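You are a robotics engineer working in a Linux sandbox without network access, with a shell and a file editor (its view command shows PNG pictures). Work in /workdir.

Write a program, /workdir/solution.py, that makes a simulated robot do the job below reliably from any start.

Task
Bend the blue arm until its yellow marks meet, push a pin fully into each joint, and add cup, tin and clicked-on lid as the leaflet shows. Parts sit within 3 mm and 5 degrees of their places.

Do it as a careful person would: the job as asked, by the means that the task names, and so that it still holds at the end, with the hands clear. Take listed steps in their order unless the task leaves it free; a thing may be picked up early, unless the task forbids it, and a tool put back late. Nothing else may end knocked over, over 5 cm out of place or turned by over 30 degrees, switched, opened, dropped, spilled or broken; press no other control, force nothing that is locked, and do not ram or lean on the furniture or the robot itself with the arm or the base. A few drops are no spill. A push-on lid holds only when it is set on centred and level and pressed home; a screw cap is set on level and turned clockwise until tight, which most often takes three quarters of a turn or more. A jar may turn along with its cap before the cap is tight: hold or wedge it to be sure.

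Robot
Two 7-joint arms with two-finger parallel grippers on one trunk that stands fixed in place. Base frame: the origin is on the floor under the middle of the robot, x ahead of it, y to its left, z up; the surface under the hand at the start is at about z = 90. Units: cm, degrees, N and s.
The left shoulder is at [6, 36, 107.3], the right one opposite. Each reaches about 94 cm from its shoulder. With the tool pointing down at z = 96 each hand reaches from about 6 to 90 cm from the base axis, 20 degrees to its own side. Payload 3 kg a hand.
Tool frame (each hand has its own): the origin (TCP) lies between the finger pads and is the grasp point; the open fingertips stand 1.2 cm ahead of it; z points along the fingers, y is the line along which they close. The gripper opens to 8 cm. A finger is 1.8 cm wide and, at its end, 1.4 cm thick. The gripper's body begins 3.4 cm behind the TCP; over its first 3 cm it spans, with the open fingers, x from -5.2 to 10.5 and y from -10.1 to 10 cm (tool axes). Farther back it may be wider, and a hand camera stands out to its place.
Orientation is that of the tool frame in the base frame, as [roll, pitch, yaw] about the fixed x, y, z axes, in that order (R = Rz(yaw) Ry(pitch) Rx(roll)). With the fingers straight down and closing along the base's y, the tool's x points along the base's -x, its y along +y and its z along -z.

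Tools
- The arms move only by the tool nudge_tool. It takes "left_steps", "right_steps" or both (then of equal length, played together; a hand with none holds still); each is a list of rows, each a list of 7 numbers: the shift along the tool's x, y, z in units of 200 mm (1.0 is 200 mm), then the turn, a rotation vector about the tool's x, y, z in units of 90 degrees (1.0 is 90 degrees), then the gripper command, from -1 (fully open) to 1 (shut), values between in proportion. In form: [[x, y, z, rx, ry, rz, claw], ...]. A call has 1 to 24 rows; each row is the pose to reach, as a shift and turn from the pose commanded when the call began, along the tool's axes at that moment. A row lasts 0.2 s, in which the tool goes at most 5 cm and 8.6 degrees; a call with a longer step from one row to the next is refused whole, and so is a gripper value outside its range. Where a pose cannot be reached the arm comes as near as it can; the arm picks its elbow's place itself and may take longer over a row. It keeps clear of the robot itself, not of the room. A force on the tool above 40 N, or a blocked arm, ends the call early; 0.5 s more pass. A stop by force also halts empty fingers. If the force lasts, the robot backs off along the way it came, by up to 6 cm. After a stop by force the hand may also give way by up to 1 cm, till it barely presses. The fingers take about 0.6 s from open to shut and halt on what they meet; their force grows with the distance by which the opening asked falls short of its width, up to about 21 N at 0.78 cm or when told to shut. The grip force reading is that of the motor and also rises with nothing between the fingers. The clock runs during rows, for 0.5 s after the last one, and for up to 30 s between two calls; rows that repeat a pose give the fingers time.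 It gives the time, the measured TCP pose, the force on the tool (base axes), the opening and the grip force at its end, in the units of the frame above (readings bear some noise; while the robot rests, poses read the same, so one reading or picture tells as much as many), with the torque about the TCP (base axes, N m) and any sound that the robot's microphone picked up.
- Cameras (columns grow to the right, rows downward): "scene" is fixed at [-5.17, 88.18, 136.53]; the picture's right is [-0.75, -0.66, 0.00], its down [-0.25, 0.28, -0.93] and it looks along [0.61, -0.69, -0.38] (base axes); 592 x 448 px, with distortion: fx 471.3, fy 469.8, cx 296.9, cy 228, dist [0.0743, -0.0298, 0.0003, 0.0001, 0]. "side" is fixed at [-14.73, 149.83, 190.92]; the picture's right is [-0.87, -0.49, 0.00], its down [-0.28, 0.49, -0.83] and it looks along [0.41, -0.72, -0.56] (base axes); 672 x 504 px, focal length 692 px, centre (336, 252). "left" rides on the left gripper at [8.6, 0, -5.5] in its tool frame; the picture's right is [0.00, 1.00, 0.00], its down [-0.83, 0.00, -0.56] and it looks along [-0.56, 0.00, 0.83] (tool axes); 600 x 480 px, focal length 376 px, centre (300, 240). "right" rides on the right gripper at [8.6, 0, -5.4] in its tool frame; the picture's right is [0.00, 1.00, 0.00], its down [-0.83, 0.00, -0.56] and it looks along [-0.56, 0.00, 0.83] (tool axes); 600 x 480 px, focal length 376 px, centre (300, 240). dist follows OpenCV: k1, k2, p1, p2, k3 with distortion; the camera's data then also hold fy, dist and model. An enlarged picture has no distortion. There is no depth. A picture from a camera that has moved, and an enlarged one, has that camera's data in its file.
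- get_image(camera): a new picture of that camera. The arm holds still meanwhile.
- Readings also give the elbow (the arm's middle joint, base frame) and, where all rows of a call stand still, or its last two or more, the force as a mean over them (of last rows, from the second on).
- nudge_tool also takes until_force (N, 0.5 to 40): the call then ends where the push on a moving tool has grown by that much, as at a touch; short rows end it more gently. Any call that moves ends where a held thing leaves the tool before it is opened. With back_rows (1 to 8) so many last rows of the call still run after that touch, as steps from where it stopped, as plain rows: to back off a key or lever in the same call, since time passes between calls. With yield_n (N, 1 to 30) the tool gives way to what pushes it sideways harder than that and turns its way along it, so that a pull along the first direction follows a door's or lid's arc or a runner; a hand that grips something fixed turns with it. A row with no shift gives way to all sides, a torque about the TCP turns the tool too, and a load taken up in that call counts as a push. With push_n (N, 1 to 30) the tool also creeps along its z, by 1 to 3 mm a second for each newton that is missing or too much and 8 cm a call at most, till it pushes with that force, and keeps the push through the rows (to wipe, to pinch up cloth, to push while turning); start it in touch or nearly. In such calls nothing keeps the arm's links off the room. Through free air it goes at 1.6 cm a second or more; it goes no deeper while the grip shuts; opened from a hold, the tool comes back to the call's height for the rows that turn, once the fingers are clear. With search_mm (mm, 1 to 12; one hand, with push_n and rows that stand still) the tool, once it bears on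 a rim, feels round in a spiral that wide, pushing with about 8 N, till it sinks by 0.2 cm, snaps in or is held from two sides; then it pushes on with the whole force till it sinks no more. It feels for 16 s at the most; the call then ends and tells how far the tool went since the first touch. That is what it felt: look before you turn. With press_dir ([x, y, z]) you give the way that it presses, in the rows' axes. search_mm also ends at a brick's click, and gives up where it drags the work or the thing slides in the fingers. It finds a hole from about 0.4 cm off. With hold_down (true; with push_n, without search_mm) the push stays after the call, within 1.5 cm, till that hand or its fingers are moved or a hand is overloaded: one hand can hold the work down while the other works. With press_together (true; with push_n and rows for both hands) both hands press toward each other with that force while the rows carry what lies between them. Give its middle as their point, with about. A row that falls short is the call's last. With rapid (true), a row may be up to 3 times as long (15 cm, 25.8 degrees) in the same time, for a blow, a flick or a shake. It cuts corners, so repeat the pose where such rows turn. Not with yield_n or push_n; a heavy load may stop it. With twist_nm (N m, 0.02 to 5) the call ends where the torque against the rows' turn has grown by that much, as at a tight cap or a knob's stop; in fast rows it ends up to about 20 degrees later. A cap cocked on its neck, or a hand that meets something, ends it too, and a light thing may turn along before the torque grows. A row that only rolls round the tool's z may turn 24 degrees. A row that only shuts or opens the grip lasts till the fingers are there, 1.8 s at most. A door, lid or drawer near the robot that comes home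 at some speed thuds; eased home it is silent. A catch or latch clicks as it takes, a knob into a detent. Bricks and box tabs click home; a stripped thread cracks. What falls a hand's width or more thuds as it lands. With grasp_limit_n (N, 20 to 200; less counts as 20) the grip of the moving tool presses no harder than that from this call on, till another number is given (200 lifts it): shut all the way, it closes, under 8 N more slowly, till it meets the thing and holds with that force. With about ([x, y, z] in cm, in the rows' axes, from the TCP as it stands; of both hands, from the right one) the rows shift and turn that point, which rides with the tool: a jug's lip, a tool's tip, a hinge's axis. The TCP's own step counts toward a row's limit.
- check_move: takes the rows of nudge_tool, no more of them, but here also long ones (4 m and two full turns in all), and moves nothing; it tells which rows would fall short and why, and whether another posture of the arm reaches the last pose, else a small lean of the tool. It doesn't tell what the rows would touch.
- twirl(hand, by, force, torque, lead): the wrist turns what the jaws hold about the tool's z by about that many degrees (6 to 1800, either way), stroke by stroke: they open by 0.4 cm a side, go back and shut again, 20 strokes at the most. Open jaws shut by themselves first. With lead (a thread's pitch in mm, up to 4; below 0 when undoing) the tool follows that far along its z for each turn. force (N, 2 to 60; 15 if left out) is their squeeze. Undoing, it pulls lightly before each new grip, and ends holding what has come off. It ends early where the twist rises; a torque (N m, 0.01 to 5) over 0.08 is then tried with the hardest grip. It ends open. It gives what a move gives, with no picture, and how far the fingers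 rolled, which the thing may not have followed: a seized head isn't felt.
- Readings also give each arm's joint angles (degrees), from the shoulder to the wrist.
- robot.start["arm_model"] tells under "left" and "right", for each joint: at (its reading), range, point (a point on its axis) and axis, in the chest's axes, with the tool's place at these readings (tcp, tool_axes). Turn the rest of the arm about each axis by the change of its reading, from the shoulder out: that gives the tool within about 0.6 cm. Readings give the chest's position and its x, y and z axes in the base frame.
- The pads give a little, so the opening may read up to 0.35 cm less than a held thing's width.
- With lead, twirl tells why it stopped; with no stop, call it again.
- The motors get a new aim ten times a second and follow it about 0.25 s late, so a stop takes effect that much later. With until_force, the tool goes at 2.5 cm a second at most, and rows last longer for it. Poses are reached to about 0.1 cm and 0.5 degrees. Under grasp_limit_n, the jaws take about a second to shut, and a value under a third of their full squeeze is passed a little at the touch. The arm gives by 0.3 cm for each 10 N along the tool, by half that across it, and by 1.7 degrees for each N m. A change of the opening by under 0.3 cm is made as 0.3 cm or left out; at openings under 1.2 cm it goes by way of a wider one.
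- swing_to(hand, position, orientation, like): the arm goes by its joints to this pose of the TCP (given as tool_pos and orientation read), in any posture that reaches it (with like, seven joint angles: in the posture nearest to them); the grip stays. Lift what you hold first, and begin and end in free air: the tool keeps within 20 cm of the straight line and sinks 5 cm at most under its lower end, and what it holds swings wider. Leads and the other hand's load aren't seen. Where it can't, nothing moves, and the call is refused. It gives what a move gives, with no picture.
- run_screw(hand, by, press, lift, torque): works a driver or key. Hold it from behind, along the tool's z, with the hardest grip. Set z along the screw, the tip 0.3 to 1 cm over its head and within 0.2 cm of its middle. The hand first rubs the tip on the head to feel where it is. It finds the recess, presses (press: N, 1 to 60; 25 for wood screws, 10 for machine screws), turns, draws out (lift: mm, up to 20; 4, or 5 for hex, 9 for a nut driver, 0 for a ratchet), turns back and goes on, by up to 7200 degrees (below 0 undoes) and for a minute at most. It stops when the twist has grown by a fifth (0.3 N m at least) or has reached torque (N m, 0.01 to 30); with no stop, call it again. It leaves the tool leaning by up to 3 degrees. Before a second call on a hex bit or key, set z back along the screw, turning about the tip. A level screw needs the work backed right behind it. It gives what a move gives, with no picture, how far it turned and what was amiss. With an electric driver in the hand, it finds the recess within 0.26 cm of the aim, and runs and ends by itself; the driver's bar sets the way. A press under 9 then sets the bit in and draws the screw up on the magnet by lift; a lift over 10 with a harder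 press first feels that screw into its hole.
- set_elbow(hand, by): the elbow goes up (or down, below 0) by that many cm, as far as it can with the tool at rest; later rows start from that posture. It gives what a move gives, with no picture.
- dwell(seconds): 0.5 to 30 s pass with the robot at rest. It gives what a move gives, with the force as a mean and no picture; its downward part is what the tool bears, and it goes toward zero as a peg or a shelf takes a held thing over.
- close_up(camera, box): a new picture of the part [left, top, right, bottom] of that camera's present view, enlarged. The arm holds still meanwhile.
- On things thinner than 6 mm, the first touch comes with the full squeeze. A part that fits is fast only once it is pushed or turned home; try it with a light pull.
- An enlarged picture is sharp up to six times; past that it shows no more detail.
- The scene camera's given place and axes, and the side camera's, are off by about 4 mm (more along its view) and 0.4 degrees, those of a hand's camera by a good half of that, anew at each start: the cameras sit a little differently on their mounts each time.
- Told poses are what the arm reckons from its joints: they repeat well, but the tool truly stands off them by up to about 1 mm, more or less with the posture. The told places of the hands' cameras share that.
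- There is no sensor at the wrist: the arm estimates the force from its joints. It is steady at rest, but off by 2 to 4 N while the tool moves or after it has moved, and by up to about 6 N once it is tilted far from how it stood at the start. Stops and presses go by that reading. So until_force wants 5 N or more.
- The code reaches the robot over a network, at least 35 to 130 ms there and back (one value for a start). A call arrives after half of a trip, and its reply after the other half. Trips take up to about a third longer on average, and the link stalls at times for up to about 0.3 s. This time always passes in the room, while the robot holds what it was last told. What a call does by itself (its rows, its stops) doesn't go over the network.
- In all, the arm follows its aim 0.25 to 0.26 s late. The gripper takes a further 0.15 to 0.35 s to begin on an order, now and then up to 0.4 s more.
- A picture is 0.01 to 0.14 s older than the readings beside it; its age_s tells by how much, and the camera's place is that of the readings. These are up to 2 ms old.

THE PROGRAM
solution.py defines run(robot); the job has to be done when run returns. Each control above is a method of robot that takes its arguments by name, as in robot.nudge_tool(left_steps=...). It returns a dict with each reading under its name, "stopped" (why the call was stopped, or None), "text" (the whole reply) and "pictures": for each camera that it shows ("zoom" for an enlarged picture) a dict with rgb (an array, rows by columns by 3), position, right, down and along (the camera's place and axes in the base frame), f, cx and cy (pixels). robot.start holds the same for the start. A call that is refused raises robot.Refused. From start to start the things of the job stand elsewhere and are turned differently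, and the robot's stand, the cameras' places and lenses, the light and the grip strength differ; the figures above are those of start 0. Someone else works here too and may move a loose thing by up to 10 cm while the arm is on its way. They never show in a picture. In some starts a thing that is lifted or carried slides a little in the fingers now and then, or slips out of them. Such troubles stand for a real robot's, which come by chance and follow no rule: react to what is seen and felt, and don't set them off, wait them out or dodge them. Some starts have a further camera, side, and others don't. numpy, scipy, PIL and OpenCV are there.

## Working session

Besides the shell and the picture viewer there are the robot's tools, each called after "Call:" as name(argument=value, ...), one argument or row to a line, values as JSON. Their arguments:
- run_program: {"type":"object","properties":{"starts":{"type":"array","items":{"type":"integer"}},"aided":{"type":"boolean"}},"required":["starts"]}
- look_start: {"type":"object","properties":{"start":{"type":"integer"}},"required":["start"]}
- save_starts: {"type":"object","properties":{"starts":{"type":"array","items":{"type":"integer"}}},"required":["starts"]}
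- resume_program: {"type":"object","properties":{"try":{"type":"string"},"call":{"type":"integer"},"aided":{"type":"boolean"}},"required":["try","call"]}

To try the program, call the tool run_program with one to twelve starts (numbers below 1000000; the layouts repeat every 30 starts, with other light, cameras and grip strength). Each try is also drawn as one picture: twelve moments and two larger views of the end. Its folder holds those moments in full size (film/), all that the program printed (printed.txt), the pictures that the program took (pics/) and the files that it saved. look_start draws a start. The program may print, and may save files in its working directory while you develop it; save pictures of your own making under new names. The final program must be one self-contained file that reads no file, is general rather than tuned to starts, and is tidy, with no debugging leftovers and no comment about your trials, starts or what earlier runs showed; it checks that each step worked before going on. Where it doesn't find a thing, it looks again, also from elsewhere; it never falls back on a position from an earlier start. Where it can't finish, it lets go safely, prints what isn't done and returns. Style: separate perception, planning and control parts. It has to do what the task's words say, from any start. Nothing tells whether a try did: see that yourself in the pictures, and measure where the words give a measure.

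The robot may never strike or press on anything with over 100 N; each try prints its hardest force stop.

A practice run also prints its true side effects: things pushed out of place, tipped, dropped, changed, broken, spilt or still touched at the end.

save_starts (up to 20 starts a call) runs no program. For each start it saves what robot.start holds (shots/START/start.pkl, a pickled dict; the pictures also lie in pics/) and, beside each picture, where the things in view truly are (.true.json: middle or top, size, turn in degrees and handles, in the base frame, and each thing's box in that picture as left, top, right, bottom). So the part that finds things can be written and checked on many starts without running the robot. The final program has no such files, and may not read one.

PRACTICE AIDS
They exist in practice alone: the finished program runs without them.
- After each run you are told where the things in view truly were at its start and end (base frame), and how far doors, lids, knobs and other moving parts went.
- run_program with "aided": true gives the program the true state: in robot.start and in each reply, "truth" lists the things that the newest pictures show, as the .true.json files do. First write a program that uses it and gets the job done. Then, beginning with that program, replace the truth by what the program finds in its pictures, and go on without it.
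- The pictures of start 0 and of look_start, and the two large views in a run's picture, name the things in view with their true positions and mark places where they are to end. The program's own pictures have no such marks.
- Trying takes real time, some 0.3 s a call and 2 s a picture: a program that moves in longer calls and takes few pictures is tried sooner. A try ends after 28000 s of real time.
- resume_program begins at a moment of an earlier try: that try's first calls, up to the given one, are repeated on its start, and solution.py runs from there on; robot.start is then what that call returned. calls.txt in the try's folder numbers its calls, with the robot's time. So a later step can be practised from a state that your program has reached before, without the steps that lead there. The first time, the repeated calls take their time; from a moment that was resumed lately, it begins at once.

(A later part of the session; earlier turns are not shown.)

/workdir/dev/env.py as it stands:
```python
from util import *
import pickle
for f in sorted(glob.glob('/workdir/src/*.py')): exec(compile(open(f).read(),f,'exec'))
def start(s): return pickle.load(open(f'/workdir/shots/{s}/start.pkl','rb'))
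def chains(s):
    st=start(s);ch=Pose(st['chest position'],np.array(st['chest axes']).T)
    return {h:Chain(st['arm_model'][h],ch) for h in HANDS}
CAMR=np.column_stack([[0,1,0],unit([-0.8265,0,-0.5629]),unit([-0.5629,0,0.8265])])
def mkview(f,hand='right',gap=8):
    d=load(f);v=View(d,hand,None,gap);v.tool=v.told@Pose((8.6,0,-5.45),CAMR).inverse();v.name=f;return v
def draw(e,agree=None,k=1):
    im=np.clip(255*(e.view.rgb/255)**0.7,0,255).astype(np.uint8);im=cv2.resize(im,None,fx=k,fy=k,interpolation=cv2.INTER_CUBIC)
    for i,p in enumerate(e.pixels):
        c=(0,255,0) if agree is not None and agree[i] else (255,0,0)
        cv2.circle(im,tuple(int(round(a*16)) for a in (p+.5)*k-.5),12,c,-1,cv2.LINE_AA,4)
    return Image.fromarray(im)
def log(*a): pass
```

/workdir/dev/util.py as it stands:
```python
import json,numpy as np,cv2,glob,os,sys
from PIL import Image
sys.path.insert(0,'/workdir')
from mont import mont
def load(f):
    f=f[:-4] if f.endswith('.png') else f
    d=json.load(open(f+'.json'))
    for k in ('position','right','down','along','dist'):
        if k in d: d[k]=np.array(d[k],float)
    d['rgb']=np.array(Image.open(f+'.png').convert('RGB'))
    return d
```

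```bash
cd /workdir; cat src/k_job.py
```

```text
# --------------------------------------------------------------------------
# Control: looking, bending and carrying
# --------------------------------------------------------------------------

TOUCH = {"until_force": 12.0}
# Places from which the camera sees the marks, in the turret's frame.
ARM_EYES = (vec(-25, -19, 31), vec(-25, 9, 32), vec(-24, -6, 42), vec(-29, -6, 26))
# Places from which it looks at a spot on the table, relative to the spot; each look takes the next one.
SPOT_EYES = (vec(-12, 0, 34), vec(-15, 9, 31), vec(-6, -3, 35), vec(-15, -9, 31), vec(-8, 5, 35))
# How far a part may be seen to stand out of its seat.
SEATED = 0.33
# How much of a small turn of the turret goes into the give of the links and pads.
SPRING_BACK = 0.25


class Worker:
    """Carries out single steps, each checked by sight or touch. One that fails ends in free air."""

    def __init__(self, robot):
        self.mover, self.tracker = Mover(robot), Tracker()
        self.scene, self.planner = self.tracker.scene, self.mover.planner
        self.held = self.hold = self.carrier = None
        self.spot_eyes = itertools.cycle(SPOT_EYES)

    def look_from(self, eye, target, names=HANDS):
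        scene = self.scene
        surroundings = (UNKNOWN, ()) if scene.arm is None else (scene.solids(), scene.solids(scene.things))
        way = self.mover.cheapest([look_ways(eye, target, *surroundings)], names, 60, 4)
        if way is None:
            raise Setback("there is no place to look from")
        hand = self.mover.begin(way)
        log("  from", hand.name, (hand.aim @ CAMERA).p, hand.joints, way.cost)
        hand.set_gap(8.0)
        return hand

    def observe(self, hand):
        """Take a picture and bring the scene up to date."""
        view = hand.picture()
        view.shows_arm = self.tracker.follow_arm(view)
        self.tracker.follow_parts(view, self.held)
        log("  look", view.shows_arm, self.scene.arm, " ".join("%d" % min(9, 10 * q) if n > 12 else "-" for n, q in zip(*self.tracker.last.parts)), self.tracker.last.count, [(t.kind, t.pose.p) for t in self.scene.things if not t.sure], truth_arm(self.mover.readings))
        return view

    def close_look(self, hand, view, thing):
        """An enlarged picture of the part of a view in which a thing is expected."""
        pixels = view.project(thing.skin())
        low, high = pixels.min(0) - 35, pixels.max(0) + 35
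        half = view.size * min(1.0, ((high - low) / view.size).max()) / 2
        middle = np.clip((low + high) / 2, half, view.size - half)
        close = hand.picture(np.concatenate([middle - half, middle + half]).round())
        close.camera = self.tracker.camera(close, self.tracker.mounts)
        return close

    def survey(self, shift):
        for hand in self.mover.hands.values():
            hand.go(hand.pose.shifted(Z * max(0, 130 - hand.pose.p[2])), pace=4)
        views = [self.look_from(eye + shift, target, [name]).picture() for name, eye, target in SURVEY]
        if not self.tracker.survey(views):
            raise Setback("the blue arm was not found")
        log("survey", self.scene.arm, self.tracker.mounts, [(t.kind, t.pose.p) for t in self.scene.things], [(k, p.p, azimuth(p.R[:, 0])) for k, (_, p) in self.scene.furniture.items()])

    def inspect_arm(self):
        """Look at the blue arm from the side that bears its marks, and measure how its parts sit.

        Tells which of them are not to be seen there.
        """
        frame, seen, unseen = link_poses(self.scene.arm)[1], False, self.scene.riders()
        for eye in ARM_EYES:
            view = self.observe(self.look_from(frame(eye), frame(vec(-4, -7, 15))))
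            if view.shows_arm or self.tracker.find_joints([view]):
                seen, unseen = True, [thing for thing in unseen if not self.inspect_rider(thing, view)]
                if not unseen:
                    break
        if not seen:
            raise Setback("the blue arm cannot be made out")
        return unseen

    def inspect_rider(self, thing, view):
        """Whether a view shows a part in its slot. A pin may stand proud there."""
        goal = slot_goal(self.scene, thing.slot)
        proud = self.tracker.proud(thing, goal.pose, goal.way, view)
        log("  rider", thing.slot, proud, self.tracker.last.quality, self.tracker.last.count)
        if proud is None or (thing.kind != "pin" and proud > 2 * SEATED):
            return False
        thing.sure = True
        if thing.kind == "pin":
            self.seat(thing, thing.slot, max(0.0, proud))
        return True

    def seat(self, thing, slot, proud=0.0):
        goal = slot_goal(self.scene, slot)
        self.scene.attach(thing, goal.pose.shifted(-proud * goal.way), slot, goal.link)

    def inspect_spot(self, spot):
        return self.observe(self.look_from(spot + next(self.spot_eyes), spot))

    def checked(self, hand, ways):
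        """The cheapest of the ways that the hand can take from where it stands."""
        for way in sorted(ways, key=lambda way: way.cost):
            if self.planner.still_open(hand.name, way, self.mover.postures(hand.name)):
                return way
        raise Setback("the way is no longer free")

    def bend(self, joint, way):
        scene, grip, opening = self.scene, way.choice, way.steps[0].gap
        hand = self.mover.begin(way)
        log("bend", joint, hand.name, hand.joints, way.cost, grip.link)
        self.observe(hand)
        way = self.checked(hand, bend_ways(scene, joint, [grip]))
        hand.set_gap(opening)
        hand.go(*way.poses[:2])
        try:
            if hand.go(way.poses[2], pace=0.5, **TOUCH):
                raise Contact("the hand met something")
            hand.set_gap(0.0)
            if abs(hand.gap - grip.width) > 0.5:
                raise Setback("the link is not between the fingers")
            frame = link_poses(scene.arm)[joint + 1]
            angle = scene.arm[4 + joint]
            spring = np.sign(angle) * SPRING_BACK * (joint == 0 and abs(angle) < 2)
            turned = hand.turn_about(frame.p, frame.R @ (X if joint else Z), -angle - spring) + spring
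            log("  turned", turned, hand.force, (hand.aim.inverse() @ hand.pose).p)
            scene.set_arm(with_angle(scene.arm, joint, scene.arm[4 + joint] + turned))
        finally:
            self.tracker.loosen(np.where(np.arange(4) == joint, 2.0, 0.7))
            hand.set_gap(opening)
            hand.go(hand.aim.backed(9))

    def sighted(self, hand, way):
        """The poses of a way to pick a thing up, for the place where a new picture shows it."""
        thing, expected = way.thing, way.steps[2].pose(way.hold.seat.p)
        self.observe(hand)
        log("  seen", thing.sure, thing.pose.p, thing.pose.z)
        if not thing.sure or np.linalg.norm(thing.pose.p - expected) > 2:
            raise Setback(f"the {thing.kind} is not where it was")
        return self.checked(hand, pick_ways(self.scene, thing, [way.hold], way.choice)).poses[:3]

    def pick(self, way):
        thing, hold = way.thing, way.hold
        hand = self.mover.begin(way)
        log("pick", thing.kind, thing.pose.p, hand.name, hand.joints, way.cost, hold.seat.z, hold.width, way.choice)
        hand.set_gap(8.0)
        clear, raised, grip = self.sighted(hand, way)
        hand.set_gap(hold.opening)
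        try:
            if hand.go(clear, raised, pace=0.5, **TOUCH):
                raise Contact(f"the hand met something above the {thing.kind}")
            clear, raised, grip = self.sighted(hand, way)
            if hand.go(raised, grip, pace=0.4, **TOUCH):
                raise Contact(f"the hand met something at the {thing.kind}")
            hand.set_gap(0.0)
            log("  grip", hand.gap, hand.force)
            if not hold.fits(hand.gap):
                raise Setback(f"the {thing.kind} is not between the fingers")
        except Setback:
            hand.set_gap(hold.opening)
            hand.go(raised, clear, pace=1.0)
            hand.set_gap(8.0)
            self.observe(hand)
            raise
        self.held, self.hold, self.carrier = thing, hold, hand
        hand.go(raised, clear, pace=1.0)
        self.inspect_load()

    def shove(self, way):
        """Push a thing along the table, to where there is room to take it."""
        thing, lay, poses = way.thing, way.thing.pose, way.poses
        hand = self.mover.begin(way)
        log("shove", thing.kind, thing.pose.p, hand.name, hand.joints, way.cost, way.choice, way.steps[0].gap, poses[2].z)
        hand.set_gap(8.0)
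        self.observe(hand)
        if not thing.sure or np.linalg.norm(thing.pose.p - lay.p) > 1:
            raise Setback(f"the {thing.kind} is not where it was")
        hand.set_gap(way.steps[0].gap)
        if hand.go(*poses[:3], pace=0.4, **TOUCH):
            hand.go(*poses[1::-1], pace=1.0)
            raise Contact(f"the hand met something at the {thing.kind}")
        hand.go(poses[-1], pace=0.25, **TOUCH)
        log("  shoved", "-", hand.pose.p - poses[2].p, hand.force)
        self.scene.lose(thing, lay.shifted((hand.pose.p - poses[2].p) * (1, 1, 0)))
        hand.go(*poses[2::-1], pace=1.0)
        self.inspect_spot(thing.middle)

    def let_go(self):
        """Lower the held part until it rests on something, and open the fingers."""
        hand, start = self.carrier, self.carrier.aim
        hand.go(start.shifted((TABLE - start.p[2]) * Z), pace=0.4, **TOUCH)
        hand.set_gap(self.hold.opening)
        self.held = None
        hand.go(start, pace=1.0)

    def feel_load(self):
        """Make sure that the part is still held."""
        thing = self.held
        thing.pose = self.carrier.pose @ self.hold.seat
        if not self.hold.fits(self.carrier.gap):
            self.held = None
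            self.scene.lose(thing, settled(thing.kind, thing.pose, self.scene))
            raise Setback(f"the {thing.kind} slipped out of the fingers")

    def inspect_load(self):
        """Measure how the held part sits between the fingers."""
        hand, thing = self.carrier, self.held
        self.feel_load()
        view = self.close_look(hand, self.observe(hand), thing)
        pose = self.tracker.in_hand(thing, view)
        log("  held", self.tracker.last.quality, self.tracker.last.count, pose and ((view.tool.inverse() @ pose).p, (view.tool.inverse() @ pose).z), "true", truth(self.mover.readings, thing, view.tool))
        if pose is not None:
            thing.pose, self.hold = pose, self.hold.seated(view.tool.inverse() @ pose)

    def lined_up(self, hand, way):
        """A way to put the held part down, for how it and its slot were last seen to stand."""
        if way.goal.slot and not self.hold.fitting:
            raise Setback(f"the {self.held.kind} has turned in the fingers")
        hold, goal = (self.hold, slot_goal(self.scene, way.goal.slot)) if way.goal.slot else (way.hold, way.goal)
        return self.checked(hand, place_ways(self.scene, self.held, [hold], goal, way.choice))

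    def place(self, way):
        thing, hand = self.held, self.mover.begin(way)
        log("place", thing.kind, hand.joints, way.cost, way.choice, way.goal.pose.p)
        back = [hand.aim]
        try:
            self.inspect_load()
            way = self.lined_up(hand, way)
            back = way.poses[1::-1]
            if hand.go(*way.poses[:2], pace=0.5, **TOUCH):
                raise Contact(f"the {thing.kind} met something on its way")
            self.feel_load()
            self.observe(hand)
            way = self.lined_up(hand, way)
            goal, (_, before, inside, *pressing, after, clear) = way.goal, way.poses
            short = self.insert(hand, goal, before, inside, bool(pressing))
            if goal.slot == "lid":
                self.press_lid(hand)
        except Setback:
            hand.go(*back, pace=0.8)
            raise
        hand.set_gap(self.hold.opening)
        self.held, thing.pose = None, goal.pose
        if goal.slot:
            self.seat(thing, goal.slot)
            self.tracker.loosen((0.4, 1.0, 1.0, 1.0))
        if pressing:
            self.press_pin(hand, goal, pressing[0].shifted(-max(0.0, short) * goal.way), pressing[1])
        hand.go(after, clear, pace=1.0)

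    def insert(self, hand, goal, before, inside, into_hole):
        """Move the held part in, and tell how far short it stopped. A pin or cup that lands on a rim feels round."""
        def short():
            return (inside.p - hand.pose.p) @ goal.way

        def depth():
            return (hand.pose(self.hold.seat(PIN_TIP * Z)) - goal.pose(HEAD_HALF * Z)) @ goal.way

        hand.go(before)
        hand.go(inside, pace=0.2, until_force=9.0)
        log("  in", "-", short(), hand.force, goal.pose.p)
        on_rim = abs(depth()) < 0.7 if into_hole else goal.slot == "cup" and short() < 1.0
        if short() > 0.35 and on_rim:
            hand.feel_in(goal.way)
            log("  felt", short(), hand.pose.p - inside.p, hand.force)
            hand.go(hand.aim.shifted(min(0.0, short()) * goal.way), pace=0.3)
        arrived = depth() > 1.3 if into_hole else short() < (0.35 if goal.slot else 1.5)
        if not arrived or not self.hold.fits(hand.gap):
            self.tracker.loosen((0.4, 0.7, 0.7, 0.7))
            hand.go(hand.aim.shifted((before.p - hand.aim.p) @ goal.way * goal.way), pace=0.3)
            raise Setback(f"the {self.held.kind} did not go in")
        return short()

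    def press_pin(self, hand, goal, behind, home):
        """Push a pin home with the shut fingers, and harder if it stops short of its seat."""
        hand.go(behind, pace=0.5)
        hand.set_gap(0.0)
        for force in (12.0, 25.0):
            stopped = hand.go(home.shifted((0.5 + 0.035 * force) * goal.way), pace=0.15, until_force=force)
            short = (home.p - hand.pose.p) @ goal.way
            log("  pressed", stopped, short, hand.force)
            if short < 0.4:
                break
        pin = self.scene.filler(goal.slot)
        if stopped or short > -0.6:
            self.seat(pin, goal.slot, short if short >= 0.4 else 0.0)
        else:
            self.scene.lose(pin, settled(pin.kind, pin.pose, self.scene))
        hand.go(behind, pace=1.0)

    def press_again(self, goal, way):
        hand = self.mover.begin(way)
        log("repress", goal.slot, hand.name, way.choice, standing_proud(self.scene, goal.slot))
        self.observe(hand)
        goal = slot_goal(self.scene, goal.slot)
        clear, behind, home = self.checked(hand, press_ways(self.scene, goal, way.choice)).poses
        hand.set_gap(0.0)
        try:
            if hand.go(clear, behind, pace=0.5, **TOUCH):
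                raise Contact("the hand met something on its way")
            self.press_pin(hand, goal, behind, home)
        finally:
            hand.go(clear, pace=1.0)

    def press_lid(self, hand):
        """Follow the ring as it sinks by the joints' play, then press along the tin until the lid snaps."""
        sunk, poses = sinking(self.scene.arm, hand.aim)
        down, hand.heard = -link_poses(sunk)[4].z, ""
        hand.go(*poses, pace=0.2, until_force=15.0)
        self.scene.set_arm(sunk)
        self.tracker.loosen((0.4, 1.5, 1.5, 1.5))
        for _ in range(14):
            log("  lid", hand.pose.p, hand.force, hand.heard)
            if "snap" in hand.heard or "click" in hand.heard:
                return hand.go(hand.pose.shifted(-0.1 * down), pace=0.3)
            if -hand.force @ down > 33 or hand.go(hand.aim.shifted(0.2 * down), pace=0.1):
                break
        raise Setback("the lid did not click")


# --------------------------------------------------------------------------
# The job
# --------------------------------------------------------------------------

# How far from its mark each joint may stand for its pin to go in, and how far once the lid has been pressed on.
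MARK_TOLERANCE, FINAL_TOLERANCE = (0.8, 1.5, 1.5, 1.5), (0.5, 0.45, 0.6, 1.2)
ATTEMPTS = 20


class Job:
    """Goes through the leaflet, always taking up the first step that is not done."""

    def __init__(self, robot):
        self.worker = Worker(robot)
        self.mover, self.tracker, self.scene = self.worker.mover, self.worker.tracker, self.worker.scene
        self.transfers = Transfers(self.mover.planner, self.scene, self.mover.postures)
        self.attempts, self.corrections, self.jolted = collections.Counter(), collections.Counter(), False

    def tolerance(self, joint):
        """How far a joint may stand from its mark. A pinned one that has given is set straight a few times only."""
        if standing_proud(self.scene, SLOTS[joint]) > 1.5:
            return MARK_TOLERANCE[joint]
        if self.scene.filler("lid") and self.corrections[JOINTS[joint]] < 2:
            return FINAL_TOLERANCE[joint]
        return 2.0 if self.corrections[JOINTS[joint]] < 5 else PLAY + 1.0

    def seated(self, slot):
        return standing_proud(self.scene, slot) < (SEATED if self.corrections[slot] < 3 else 1.5)

    def undone(self):
        if self.scene.arm is None:
            return ["survey", *JOINTS, *SLOTS]
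        order = (1, 2, 3, 0) if self.scene.filler("lid") else (0, 1, 2, 3)
        bent = [JOINTS[joint] for joint in order if abs(self.scene.arm[4 + joint]) > self.tolerance(joint)]
        return bent + [slot for slot in SLOTS if not self.seated(slot)]

    def survey(self, attempt):
        self.worker.survey(3 * min(attempt, 1) * heading(140 * attempt))
        for kind in COUNTS:
            self.search(kind, 4)

    def search(self, kind, looks):
        """Look for missing parts of a kind, beginning where they were last."""
        near = next((thing.pose.p for thing in self.scene.loose(kind) if not thing.sure), self.scene.arm[:3])
        for _ in range(looks):
            spot = self.tracker.next_to_search(near) if self.tracker.missing(kind) > 0 else None
            if spot is None:
                return
            with contextlib.suppress(Setback):
                self.worker.inspect_spot(spot)

    def check_arm(self):
        """Look the blue arm over. A part that is not seen on it is searched for on the table."""
        for thing in self.worker.inspect_arm():
            if thing.sure:
                thing.sure = False
                self.tracker.search_anew()
                self.search(thing.kind, 10)

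    def bend(self, joint):
        self.corrections[JOINTS[joint]] += bool(self.scene.filler(SLOTS[joint]))
        way = self.mover.cheapest([bend_ways(self.scene, joint, grips) for grips in GRIPS[joint]])
        if way is None:
            raise Setback("there is no way to take hold of it")
        try:
            self.worker.bend(joint, way)
        finally:
            self.check_arm()

    def candidates(self, kind):
        """The loose parts of a kind whose places are known."""
        if not any(thing.sure for thing in self.scene.loose(kind)):
            self.tracker.search_anew()
            self.search(kind, 12)
        things = [thing for thing in self.scene.loose(kind) if thing.sure]
        if not things:
            raise Setback(f"no {kind} is to be seen")
        return things

    def free(self, things):
        """Push one of the things, for none of which there is a grip, into the open."""
        for thing in things:
            self.worker.inspect_spot(thing.middle)
            way = self.transfers.shove(thing) if thing.sure else None
            if way:
                self.transfers.failures[thing] += 1
                self.worker.shove(way)
                self.transfers.failures[thing] = 0
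                return
        raise Setback(f"there is no way to bring the {things[0].kind} to its place")

    def deliver(self, goals):
        """Bring the held part to one of the goals, or else put it down on the table."""
        worker = self.worker
        worker.feel_load()
        load = (worker.carrier.name, worker.held, worker.hold)
        way = (self.transfers.onward(*load, [goal for goal in goals if worker.hold.fitting or not goal.slot])
               or self.transfers.onward(*load, table_goals(self.scene, worker.held, 4)))
        if way is None:
            raise Setback(f"there is no way to put the {worker.held.kind} down")
        worker.place(way)
        if way.goal.slot:
            self.check_arm()
        else:
            worker.carrier.set_gap(8.0)
            worker.observe(worker.carrier)

    def press(self, goal):
        self.corrections[goal.slot] += 1
        way = self.mover.cheapest([press_ways(self.scene, goal)])
        if way is None:
            raise Setback("there is no way to press it home")
        self.worker.press_again(goal, way)
        self.check_arm()

    def install(self, slot):
        """Take a part one move nearer to a slot: into it, to a better place on the table, or into the open."""
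        goal = slot_goal(self.scene, slot)
        if self.worker.held:
            return self.deliver([goal] if self.attempts[slot] % 4 else [])
        if self.scene.filler(slot):
            return self.press(goal)
        things = self.candidates(slot.split()[-1])
        pair = self.transfers.plan(things, goal)
        if pair is None:
            return self.free(things)
        pick, place = pair
        self.transfers.failures[pick.hold] += 1
        self.worker.pick(pick)
        self.deliver([place.goal])
        self.transfers.failures[pick.hold] -= bool(self.scene.filler(slot)) or not place.goal.slot

    def take_up(self, step):
        held = self.worker.held
        if held and (held.kind != step.split()[-1] or self.scene.filler(step)):
            self.deliver([])
        elif self.jolted and not held:
            self.jolted = False
            self.check_arm()
        elif step in SLOTS:
            self.install(step)
        elif step in JOINTS:
            self.bend(JOINTS.index(step))
        else:
            self.survey(self.attempts[step])

    def run(self):
        while self.undone() and self.attempts[self.undone()[0]] < ATTEMPTS:
            step = self.undone()[0]
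            try:
                self.take_up(step)
            except Setback as setback:
                print(f"{step.capitalize()}: {setback}.")
                log("SETBACK", setback)
                if isinstance(setback, Contact) and self.scene.arm is not None:
                    self.jolted = True
                    self.tracker.loosen((0.7, 2.0, 2.0, 2.0))
            self.attempts[step] += 1
        self.finish()

    def finish(self):
        """Put down what is held, take the hands away and tell what is not done."""
        for attempt in range(4):
            with contextlib.suppress(Setback):
                if self.worker.held and attempt < 2:
                    self.deliver([])
                if self.worker.held:
                    self.worker.let_go()
                for name in HANDS:
                    self.mover.park(name, UNKNOWN if self.scene.arm is None else self.scene.solids())
                break
        print("Not done: " + ", ".join(self.undone()) + "." if self.undone() else "Done.")


def run(robot):
    Job(robot).run()
```

```bash
cd /workdir; cat src/h_ways.py
```

```text
# --------------------------------------------------------------------------
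# Planning: ways to bend the joints
# --------------------------------------------------------------------------


class Grip:
    """Where the tool takes hold of a link: its pose in the link's frame, the width there and the solids touched."""

    def __init__(self, link, pose, width, touched, cost):
        self.link, self.pose, self.width, self.touched, self.cost = link, pose, width, touched, cost


def grip_poses(x, spot, side):
    """The two poses that come from one side onto a spot in a link's plane and close across that plane."""
    return [Pose(np.append(x, spot), axes(np.append(0, -polar(side)), np.append(0, polar(side + flip))))
            for flip in (90, -90)]


def arm_grips(link, touched, faces, along, places, edges):
    return [Grip(link, pose, faces[1] - faces[0] + 0.2, touched,
                 abs(lean) / 60 + abs(place - places[1]) / 8 + (edge - edges[0]) / 3)
            for place in places for edge in edges for lean in (-40, -20, 0, 20, 40)
            for pose in grip_poses(np.mean(faces), place * polar(along) + edge * polar(along - 90), along - 90 + lean)]


def ring_grips():
    """Grips across the wrist's ring. Those with the fingertips alone leave room for the tin."""
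    centre = Pose((*WRIST_RING[:2], 0))
    sides = [(side, 0.0) for side in (90, 98, 106, 113, 120, 130, 140)]
    sides += [(side, 0.7) for side in (150, 156, 162, 170, 180)]
    return [Grip(4, centre @ Pose(R=spin(Z * turn)) @ pose.backed(back), 5.1, LINKS[4][-1:],
                 abs(side - 120) / 60 + abs(turn) / 40)
            for side, back in sides for turn in (0, -12, 12, -25, 25, -40, 40) for pose in grip_poses(0, (0, 0), side)]


UPPER_GRIPS = arm_grips(2, LINKS[2][:1], FRONT, 110, (9, 11, 12.5), (1.0, 1.8))
FOREARM_GRIPS = arm_grips(3, LINKS[3][:2], BACK, 235, (6.5, 8, 9.5), (2.2, 2.9))
# For each joint, the sets of grips by which it can be bent.
GRIPS = ((FOREARM_GRIPS, UPPER_GRIPS), (UPPER_GRIPS,), (FOREARM_GRIPS,), (ring_grips(),))


def bend_ways(scene, joint, grips):
    """Ways that take hold of one link, turn a joint until its marks meet, and let go."""
    link, opening = grips[0].link, min(8.0, grips[0].width + 2.6)
    stages = []
    for angle in np.linspace(scene.arm[4 + joint], 0, 5):
        arm = with_angle(scene.arm, joint, angle)
        solids = scene.solids(arm=arm)
        stages.append((link_poses(arm)[link], [part for part in solids if part[0] not in grips[0].touched],
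                       [part for part in solids if part[0] in grips[0].touched]))

    def near(grip, stage, back=0.0):
        frame, others, touched = stages[stage]
        return Step((frame @ grip.pose).backed(back), opening, others, touched)

    def far(grip, stage):
        frame, others, touched = stages[stage]
        return Step((frame @ grip.pose).backed(9.0), opening, others + touched, room=SWING_ROOM)

    short_lever = joint == 0 and link == 2
    return [Way([far(grip, 0), near(grip, 0, 4.0)] + [near(grip, stage) for stage in range(5)]
                + [near(grip, 4, 4.0), far(grip, 4)], grip.cost + 1.5 * short_lever, grip, link) for grip in grips]


# --------------------------------------------------------------------------
# Planning: ways to pick parts up and to put them in
# --------------------------------------------------------------------------

ROLLS = range(0, 360, 15)
RISE, AWAY = 2.5, 7.5
# How far above its seat the lid comes to rest before it is pressed.
LID_PROUD = 0.3


class Hold:
    """A part's frame in the tool's, its width between the fingers, and whether it can be put in so."""

    def __init__(self, kind, seat, width, cost, fitting=True):
        self.kind, self.seat, self.width, self.cost, self.fitting = kind, seat, width, cost, fitting
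        self.opening = min(8.0, width + (1.8 if kind == "pin" else 2.4))
        self.load = np.array([(*seat(Z * z), radius) for z, radius in BULK[kind]])

    def seated(self, seat):
        """The hold as it is seen to be. A part that seems to have turned far is to be taken afresh."""
        return Hold(self.kind, seat, self.width, self.cost, self.fitting and angle_between(seat.z, self.seat.z) < 15)

    def fits(self, gap):
        return self.width - 0.45 < gap < self.width + 0.4

    def tool_for(self, pose, roll):
        return pose @ Pose(R=spin(Z * roll)) @ self.seat.inverse()


def leaning(lean):
    """The directions down and level, in the frame of a tool that leans with its camera low."""
    turn = spin(Y * lean)
    return turn @ Z, turn @ X


def pin_holds():
    """Holds across the head, across the shaft and from end to end, just clear of the table."""
    holds = []
    for lean in (-45, -30, -15, 0, 15, 30):
        down, level = leaning(lean)
        line = fingertip(down) - 0.57 * down + level * np.linspace(-2, 2, 161)[:, None]
        spot = line[finger_solids(0)[0].clearance(line + 0.5 * Y) < 0].mean(0)
        for sign in (1, -1):
            for axis, place, width, cost in ((sign * level, 0.0, 1.6, 0.0), (sign * level, 2.9, 0.6, 0.6),
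                                             (sign * Y, 1.8, 5.4, 0.8)):
                fitting = place == 0 and axis[2] > -0.01
                holds.append(Hold("pin", Pose(spot - place * axis, axes(axis, -down)), width,
                                  cost + abs(lean) / 90 + 0.5 * (axis[0] > 0 and fitting), fitting))
    return holds


def vessel_holds(kind, height, width, up=1):
    """Holds from above and from the side, with the fingertips at a height from the foot.

    With up = -1 they are for a vessel that stands on its head.
    """
    holds = []
    for lean in (0, 20, 41, 46, -20, -45, -65, -90):
        down, level = leaning(lean)
        seat = Pose(down * (up * height + fingertip(down) @ down), axes(-up * down, level))
        holds.append(Hold(kind, seat, width, abs(lean) / 60, up > 0))
    return holds


HOLDS = {"pin": pin_holds(), "lid": vessel_holds("lid", 2.15, 1.76),
         "tin": vessel_holds("tin", 4.75, 4.0) + vessel_holds("tin", 2.4, 3.7, -1),
         "cup": vessel_holds("cup", 3.2, 5.0) + vessel_holds("cup", 2.2, 4.15, -1)}


class Goal:
    """Where a part is to go, the direction and length of its last run, and the slot and link that take it."""

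    def __init__(self, pose, way, run, slot=None, link=None, cost=0.0):
        self.pose, self.way, self.run, self.slot, self.link, self.cost = pose, way, run, slot, link, cost


# The places for the parts, in the leaflet's order.
SLOTS = tuple(f"{joint} pin" for joint in JOINTS) + ("tin", "lid", "cup")


def slot_goal(scene, slot):
    frames = link_poses(scene.arm)
    if slot == "cup":
        return Goal(frame_on(frames[0](np.append(CUP_RING[:2], PLATE_TOP)), Z), -Z, 2.0, slot, 0)
    if slot in ("tin", "lid"):
        foot, run = (0.0, TIN_FLANGE + 1.2) if slot == "tin" else (LID_FOOT, 2.6)
        up = frames[4].z
        return Goal(frame_on(frames[4](WRIST_RING) + (foot - TIN_FLANGE) * up, up), -up, run, slot, 4)
    link, mouth, way = HOLES[SLOTS.index(slot)]
    way = frames[link].R @ way
    return Goal(frame_on(frames[link](mouth) - HEAD_HALF * way, way), way, SHAFT + 1.0, slot, link)


def standing_proud(scene, slot):
    """How far the part in a slot stands out of its seat; inf where there is none."""
    thing, goal = scene.filler(slot), slot_goal(scene, slot)
    return (goal.pose.p - thing.pose.p) @ goal.way if thing else np.inf


def sinking(arm, tool):
    """The blue arm's values once a load on its ring has used up the play, and the poses that follow the ring there."""
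    sunk = np.concatenate([arm[:5], np.full(3, PLAY)])
    seat = link_poses(arm)[4].inverse() @ tool
    return sunk, [link_poses(values)[4] @ seat for values in np.linspace(arm, sunk, 5)[1:]]


def table_goals(scene, thing, count):
    """Free places on the table, near the thing and far from all else, to lay or stand it on."""
    across = np.arange(max(-45, scene.arm[1] - 55), min(45, scene.arm[1] + 33), 3)
    spots = balls(np.arange(36, 56, 3), across, (TABLE + 2,), 0)
    room = clearance(spots[:, None], scene.solids([thing]), 11.0)
    costs = 0.5 * (11 - room) + 0.02 * np.linalg.norm(spots[:, :3] - thing.pose.p, axis=1)
    costs += 0.02 * np.abs(spots[:, 0] - 45)
    goals = []
    for _ in range(count):
        spot, cost = spots[costs.argmin(), :3], costs.min()
        costs = np.where(np.linalg.norm(spots[:, :3] - spot, axis=1) < 13, np.inf, costs)
        for rank, (rise, height) in enumerate(RESTS[thing.kind][:1 if thing.kind in ("pin", "lid") else 2]):
            for axis in resting_axes(rise, 45):
                place = spot + Z * (height - 2) - 1.8 * axis * (1, 1, 0)
                goals.append(Goal(frame_on(place, axis), -Z, RISE, cost=cost + 3 * rank))
    return goals


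def ways_out(way, tool):
    """Directions in which a hand may leave after backing out against the given way, with their cost."""
    return [(-way, 0.0), (unit(-way - 1.2 * tool.z), 0.15), (unit(-way - X + 0.3 * Z), 0.4)]


def in_sight(tool, point):
    """Whether a hand's camera has a point well within its picture."""
    across, down, along = (tool @ CAMERA).inverse()(point)
    return abs(across) < 0.6 * along and -0.45 * along < down < 0.3 * along


def pick_ways(scene, thing, holds, only=None):
    """Ways that come down on a thing, take it and lift it."""
    others, own = scene.solids([thing]), thing.solids(thing.pose)
    everything, middle = others + own, thing.middle
    ways = []
    for hold, roll in itertools.product(holds, [only[0]] if only else ROLLS):
        grip = hold.tool_for(thing.pose, roll)
        if grip.z[2] < 0.1 and abs(grip.R[2, 1]) < 0.4:
            raised = grip.shifted(RISE * Z)
            for exit_, (out, cost) in enumerate(ways_out(-Z, grip)):
                if not only or exit_ == only[1]:
                    clear = raised.shifted(AWAY * out)
                    steps = [Step(clear, hold.opening, everything, room=SWING_ROOM),
                             Step(raised, hold.opening, others, own), Step(grip, hold.opening, others, own),
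                             Step(raised, hold.width, others, load=hold.load),
                             Step(clear, hold.width, others, load=hold.load, room=SWING_ROOM)]
                    cost += hold.cost + 2 * abs(grip.R[2, 1]) + (not in_sight(clear, middle))
                    ways.append(Way(steps, cost, (roll, exit_), hold, thing, hold))
    return ways


def pressing_pose(tool, goal):
    """The pose in which the leading edge of the shut fingers lies on the head of a seated pin."""
    return Pose(goal.pose(-HEAD_HALF * Z) - tool.R @ fingertip(goal.way @ tool.R), tool.R)


def place_ways(scene, thing, holds, goal, only=None):
    """Ways that bring a held thing to a goal and leave it there.

    A pin is left standing proud in its hole and is then pressed home with the fingertips.
    """
    others, own = scene.solids([thing]), thing.solids(goal.pose)
    pressed = thing.kind == "pin" and goal.slot is not None
    prouds = (1.0, 1.5, 2.0) if pressed else {"lid": (LID_PROUD,), None: (0.0, 0.25, 0.6, 1.5)}.get(goal.slot, (0.0,))
    ways = []
    for hold, roll in itertools.product(holds, [only[0]] if only else ROLLS):
        home = hold.tool_for(goal.pose, roll)
        if home.z[2] > 0.1 or (goal.slot is None and abs(home.R[2, 1]) > 0.4):
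            continue
        before = home.shifted(-goal.run * goal.way)
        for (exit_, (out, cost)), proud in itertools.product(enumerate(ways_out(goal.way, home)), prouds):
            if only and exit_ != only[1]:
                continue
            clear = before.shifted((AWAY - 2.0) * out)
            steps = [Step(clear, hold.width, others, load=hold.load, room=SWING_ROOM),
                     Step(before, hold.width, others, load=hold.load),
                     Step(home.shifted(-proud * goal.way), hold.opening, others)]
            if pressed:
                press = pressing_pose(home, goal)
                steps += [Step(press.shifted(-(proud + 1.0) * goal.way), hold.opening, others),
                          Step(press, 0.0, others)]
            gap = 0.0 if pressed else hold.opening
            steps += [Step(before, gap, others, own), Step(clear, gap, others + own, room=SWING_ROOM)]
            cost += goal.cost + (0.5 if pressed else 2.0) * proud
            ways.append(Way(steps, cost, (roll, exit_, proud), hold, thing, hold, goal))
    return ways


def press_ways(scene, goal, only=None):
    """Ways for the shut fingers to a pin that stands proud in its hole, and on until it is home."""
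    pin = scene.filler(goal.slot)
    others, own = scene.solids([pin]), pin.solids(pin.pose)
    ways = []
    for lean, roll in [only] if only else itertools.product((-90, -60, -30, 0, 30, 45), ROLLS):
        press = pressing_pose(goal.pose @ Pose(R=spin(Z * roll) @ spin(Y * lean)), goal)
        behind = press.shifted(-(standing_proud(scene, goal.slot) + 1.0) * goal.way)
        for out, cost in ways_out(goal.way, press):
            steps = [Step(behind.shifted((AWAY - 2.0) * out), 0.0, others + own, room=SWING_ROOM),
                     Step(behind, 0.0, others + own), Step(press, 0.0, others)]
            ways.append(Way(steps, cost + abs(lean) / 120, (lean, roll)))
    return ways


class Pusher:
    """A tool that pushes things along the table with its lower fingertip, or with both shut."""

    def __init__(self, gap, tilt, lean, yaw):
        self.gap, self.cost = gap, abs(tilt) / 40 + abs(lean) / 60
        self.turn = spin(Z * yaw) @ spin(X * (180 + tilt)) @ spin(Y * lean)
        points = finger_balls(gap)[:, :3] @ self.turn.T
        self.tip = points[points[:, 2] < points[:, 2].min() + 1.0]

    def behind(self, spot, way):
        """The tool's pose in which the tip, on its way, has just come to a spot."""
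        path = axes(Z, way)
        ahead, across, up = (self.tip @ path).T
        return Pose(spot - path @ vec(ahead.max(), across.mean(), up.min()), self.turn)


# A pushing fingertip passes just over the table, or just over the blue arm's plate.
PUSH_HEIGHTS = (0.3, PLATE_TOP + 0.2)


def pusher_probes(scene, thing):
    """Ways that bring each kind of pusher to where a thing is, to tell which ones have room there."""
    others, spot = scene.solids([thing]), np.append(thing.pose.p[:2], TABLE + PUSH_HEIGHTS[1])
    hands = [(0.0, tilt) for tilt in (0, -20, 20)] + [(8.0, tilt) for tilt in (-12, 12, -25, 25, -40, 40)]
    pushers = [Pusher(gap, tilt, lean, yaw) for (gap, tilt), lean, yaw
               in itertools.product(hands, range(-45, 46, 15), range(0, 360, 15))]
    return [Way([Step(pusher.behind(spot, X), pusher.gap, others)], pusher.cost, pusher) for pusher in pushers]


def free_shifts(scene, thing):
    """Shifts along the table that a thing has room for, first those that bring it most into the open.

    A lying thing that is pushed aslant rolls off to the side.
    """
    others, bulk, found = scene.solids([thing]), thing.bulk(), []
    for turn, length in itertools.product(range(0, 360, 18), (4, 7, 11)):
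        shift = length * heading(azimuth(thing.pose.z) + turn)
        passed = bulk + np.linspace(0.1, 1, 10)[:, None, None] * np.append(shift, 0)
        x, y, _ = thing.middle + shift
        if x > AREA_X[0] + 5 and clearance(passed, others).min() > min(0.3, clearance(bulk, others) - 0.1):
            room = clearance(balls([x], [y], TABLE + vec(1, 7, 14, 21), 0)[:, None], others, 12.0)
            aslant = abs(polar(2 * turn)[1]) * (1 - thing.pose.z[2] ** 2)
            found.append((0.1 * length + 0.3 * shift[0] + 4 * aslant - room.clip(0, (4, 12, 12, 12)).sum(), shift))
    return [shift for _, shift in sorted(found, key=lambda pair: pair[0])]


def shove_ways(scene, thing, pushers, shift):
    """Ways that come down behind a thing and push it along the table. They are left as they were entered."""
    others, own, way = scene.solids([thing]), thing.solids(thing.pose), unit(shift)
    moved = thing.solids(thing.pose.shifted(shift))
    ahead, across, _ = ((thing.bulk()[:, :3] - thing.pose.p) @ axes(Z, way)).T
    radii = thing.bulk()[:, 3]
    spot = thing.pose.p - way * ((radii - ahead)[np.abs(across) < radii + 1.2].max() + 0.6)
    ways = []
    for pusher, height in itertools.product(pushers, PUSH_HEIGHTS):
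        start = pusher.behind(np.append(spot[:2], scene.floor_at(thing.pose.p) + height), way)
        raised, stroke = start.shifted(RISE * Z), shift + 0.6 * way
        for out, cost in ways_out(-Z, start):
            steps = [Step(raised.shifted(AWAY * out), pusher.gap, others + own, room=SWING_ROOM)]
            steps += [Step(pose, pusher.gap, others + own) for pose in (raised, start)]
            steps += [Step(start.shifted(share * stroke), pusher.gap, others) for share in (0.25, 0.5, 0.75)]
            steps += [Step(start.shifted(stroke), pusher.gap, others, moved)]
            ways.append(Way(steps, pusher.cost + cost + height, shift, thing=thing))
    return ways


class Transfers:
    """Finds a pick and a place that go together, if need be by way of a free spot on the table."""

    def __init__(self, planner, scene, postures):
        self.planner, self.scene, self.postures = planner, scene, postures
        self.failures = collections.Counter()

    def best(self, hand, ways, keep, seeds=6):
        """The cheapest reachable way for each hold."""
        distinct = {}
        for way in sorted(ways, key=lambda way: way.cost):
            distinct.setdefault((way.hold, way.goal, way.choice[0]), way)
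        found = self.planner.reachable(hand, list(distinct.values()), self.postures(hand), keep, seeds)
        return {way.hold: way for way in reversed(found)}

    def picks(self, things, holds):
        """For each hand and hold, the cheapest way to pick up one of the things."""
        found = {}
        for thing in things:
            ways = self.planner.clear_ways(pick_ways(self.scene, thing, holds))
            for hand in HANDS:
                for hold, way in self.best(hand, ways, 24).items():
                    way.cost += 0.7 * self.failures[hold]
                    if (hand, hold) not in found or way.cost < found[hand, hold].cost:
                        found[hand, hold] = way
        return found

    def places(self, thing, holds, goals, hands=HANDS, room=1.0):
        """For each hand and hold, the cheapest way to bring the thing to one of the goals."""
        ways = [way for goal in goals for way in self.planner.clear_ways(
            [way.with_room(room) for way in place_ways(self.scene, thing, holds, goal)])]
        return {(hand, hold): way for hand in hands for hold, way in self.best(hand, ways, 24).items()}

    @staticmethod
    def cheapest(picks, places):
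        pairs = [(picks[key], places[key]) for key in picks if key in places]
        return min(pairs, key=lambda pair: pair[0].cost + pair[1].cost, default=None)

    def finals(self, thing, goal):
        """The ways in which a thing can be put in at its goal, and the holds that they use."""
        finals = self.places(thing, [hold for hold in HOLDS[thing.kind] if hold.fitting], [goal])
        return finals, list(dict.fromkeys(hold for _, hold in finals))

    def stops(self, thing, finals, useful):
        """Places on the table from which the thing can be taken to its goal, the cheapest first."""
        stops, lies = [], thing.pose
        for stop in table_goals(self.scene, thing, 3):
            thing.pose = stop.pose
            onward = self.cheapest(self.picks([thing], useful), finals)
            if onward:
                stop.cost += onward[0].cost + onward[1].cost
                stops.append(stop)
        thing.pose = lies
        return sorted(stops, key=lambda stop: stop.cost)[:8]

    def plan(self, things, goal):
        """A pick and a place that bring one of the things to the goal, or at least nearer to it."""
        finals, useful = self.finals(things[0], goal)
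        direct = self.cheapest(self.picks(things, useful), finals)
        cost = direct[0].cost + direct[1].cost if direct else np.inf
        if not finals or cost < 9:
            return direct
        firsts = sorted(self.picks(things, HOLDS[things[0].kind]).items(), key=lambda item: item[1].cost)
        for thing in dict.fromkeys(way.thing for _, way in firsts):
            mine = dict([(key, way) for key, way in firsts if way.thing is thing][:8])
            holds = list(dict.fromkeys(hold for _, hold in mine))
            pair = self.cheapest(mine, self.places(thing, holds, self.stops(thing, finals, useful)))
            if pair and pair[0].cost + pair[1].cost < cost + 1:
                return pair
        return direct

    def onward(self, hand, thing, hold, goals):
        """The cheapest way for a hand to bring what it holds to one of the goals, or None."""
        for room in (1.0, 0.4):
            for way in self.places(thing, [hold], goals, [hand], room).values():
                return way
        return None

    def shoves(self, thing):
        """For each free shift that a hand can give a thing, the cheapest way to do so."""
        def reachable(ways, keep):
            ways = self.planner.clear_ways(ways)
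            return sorted((way for hand in HANDS
                           for way in self.planner.reachable(hand, ways, self.postures(hand), keep, 6)),
                          key=lambda way: way.cost)

        pushers = list(dict.fromkeys(way.choice for way in reachable(pusher_probes(self.scene, thing), 300)))[:100]
        for shift in free_shifts(self.scene, thing):
            yield from reachable(shove_ways(self.scene, thing, pushers, shift), 30)[:1]

    def shove(self, thing):
        """A way to push a thing to where it can be picked up, or at least toward there; or None."""
        ways, lies = [], thing.pose
        for way in itertools.islice(self.shoves(thing), self.failures[thing], self.failures[thing] + 10):
            thing.pose = lies.shifted(way.choice)
            easy = any(pick.cost < 4 for pick in self.picks([thing], HOLDS[thing.kind]).values())
            thing.pose = lies
            if easy:
                return way
            ways.append(way)
        hemmed_in = clearance(thing.bulk(), self.scene.solids([thing]), 20.0) < 15
        return ways[0] if ways and hemmed_in else None
```

```bash
cd /workdir; cat src/f_kinematics.py; cd dev; python3 - <<'E'
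from env import *
st=start(0)
print(st["arm_model"]["left"])
E
```

```text
# --------------------------------------------------------------------------
# Planning: the robot's kinematics
# --------------------------------------------------------------------------


class Chain:
    """One of the robot's arms, from the model that the robot tells at the start."""

    def __init__(self, model, chest):
        self.at = np.array(model["at"], float)
        self.low, self.high = np.array(model["range"], float).T
        self.points = chest(model["point"])
        self.axes = unit(np.array(model["axis"], float) @ chest.R.T)
        tool_axes = Rotation.from_matrix(np.array(model["tool_axes"], float).T).as_matrix()
        self.home = chest @ Pose(model["tcp"], tool_axes)
        self.cross = np.array([np.cross(np.eye(3), a) for a in self.axes])
        self.square = self.cross @ self.cross

    def frames(self, q):
        """For joint angles of shape (n, 7): how each link has turned and shifted from the model's."""
        angle = np.radians(q - self.at)[..., None, None]
        turns = np.eye(3) + np.sin(angle) * self.cross + (1 - np.cos(angle)) * self.square
        shifts = self.points - np.einsum("njab,jb->nja", turns, self.points)
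        for j in range(1, 7):
            shifts[:, j] = shifts[:, j - 1] + np.einsum("nab,nb->na", turns[:, j - 1], shifts[:, j])
            turns[:, j] = turns[:, j - 1] @ turns[:, j]
        return turns, shifts

    def tool(self, q):
        turns, shifts = self.frames(np.atleast_2d(q))
        return Pose(shifts[0, 6], turns[0, 6]) @ self.home

    def room(self, q):
        """Degrees to the nearest joint limit."""
        return np.minimum(q - self.low, self.high - q).min(-1)

    def wrist_bend(self, q):
        """Degrees by which the tool's axis stands off the forearm's; near zero the wrist has to spin to follow."""
        turns = self.frames(q)[0]
        cosine = ((turns[:, 4] @ self.axes[4]) * (turns[:, 6] @ self.axes[6])).sum(1)
        return np.degrees(np.arccos(np.abs(cosine).clip(0, 1)))

    def solve(self, places, turns, seeds, steps=40):
        """Joint angles for a batch of tool poses, kept off the limits, and which were reached."""
        q = np.array(seeds, float)
        for step in range(steps + 1):
            R, p = self.frames(q)
            tip = p[:, 6] + R[:, 6] @ self.home.p
            twist = Rotation.from_matrix(turns @ (R[:, 6] @ self.home.R).transpose(0, 2, 1)).as_rotvec()
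            error = np.hstack([places - tip, 30 * twist])
            if step == steps:
                return q, np.linalg.norm(error, axis=1) < 0.15
            ways = np.einsum("njab,jb->nja", R, self.axes)
            arms = tip[:, None] - p - np.einsum("njab,jb->nja", R, self.points)
            J = np.concatenate([np.cross(ways, arms), 30 * ways], 2)
            inverse = J @ np.linalg.inv(J.transpose(0, 2, 1) @ J + 2.0 * np.eye(6))
            away = np.exp((self.low - q) / 15) - np.exp((q - self.high) / 15)
            away *= 0.4 * (step < steps - 8)
            change = away + np.einsum("njk,nk->nj", inverse, error - np.einsum("njk,nj->nk", J, away))
            change = np.degrees(change)
            change *= np.minimum(1, 25 / np.maximum(np.abs(change).max(1, keepdims=True), 1e-9))
            q = np.clip(q + change, self.low + 1, self.high - 1)
{'at': [-6.96, -16.77, -1.92, 120.11, -0.57, 76.65, -8.69], 'range': [[-164.0, 164.0], [-99.0, 99.0], [-164.0, 164.0], [6.0, 174.0], [-164.0, 164.0], [-33.0, 179.0], [-209.0, 119.0]], 'point': [[6.0, 36.0, 0.0], [6.0, 36.0, 0.0], [-3.05, 34.9, 30.26], [4.76, 36.13, 32.64], [43.56, 42.12, 31.79], [43.56, 42.12, 31.79], [52.26, 43.45, 21.09]], 'axis': [[0.0, 0.0, -1.0], [-0.1212, 0.9926, 0.0], [0.2863, 0.035, -0.9575], [-0.1529, 0.9882, -0.0097], [-0.9619, -0.1466, 0.231], [-0.1506, 0.9886, 0.0], [0.0002, 0.0, 1.0]], 'slides': [False, False, False, False, False, False, False], 'tcp': [52.26, 43.45, 11.09], 'tool_axes': [[-1.0, 0.0005, 0.0002], [0.0005, 1.0, 0.0], [-0.0002, 0.0, -1.0]]}
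```

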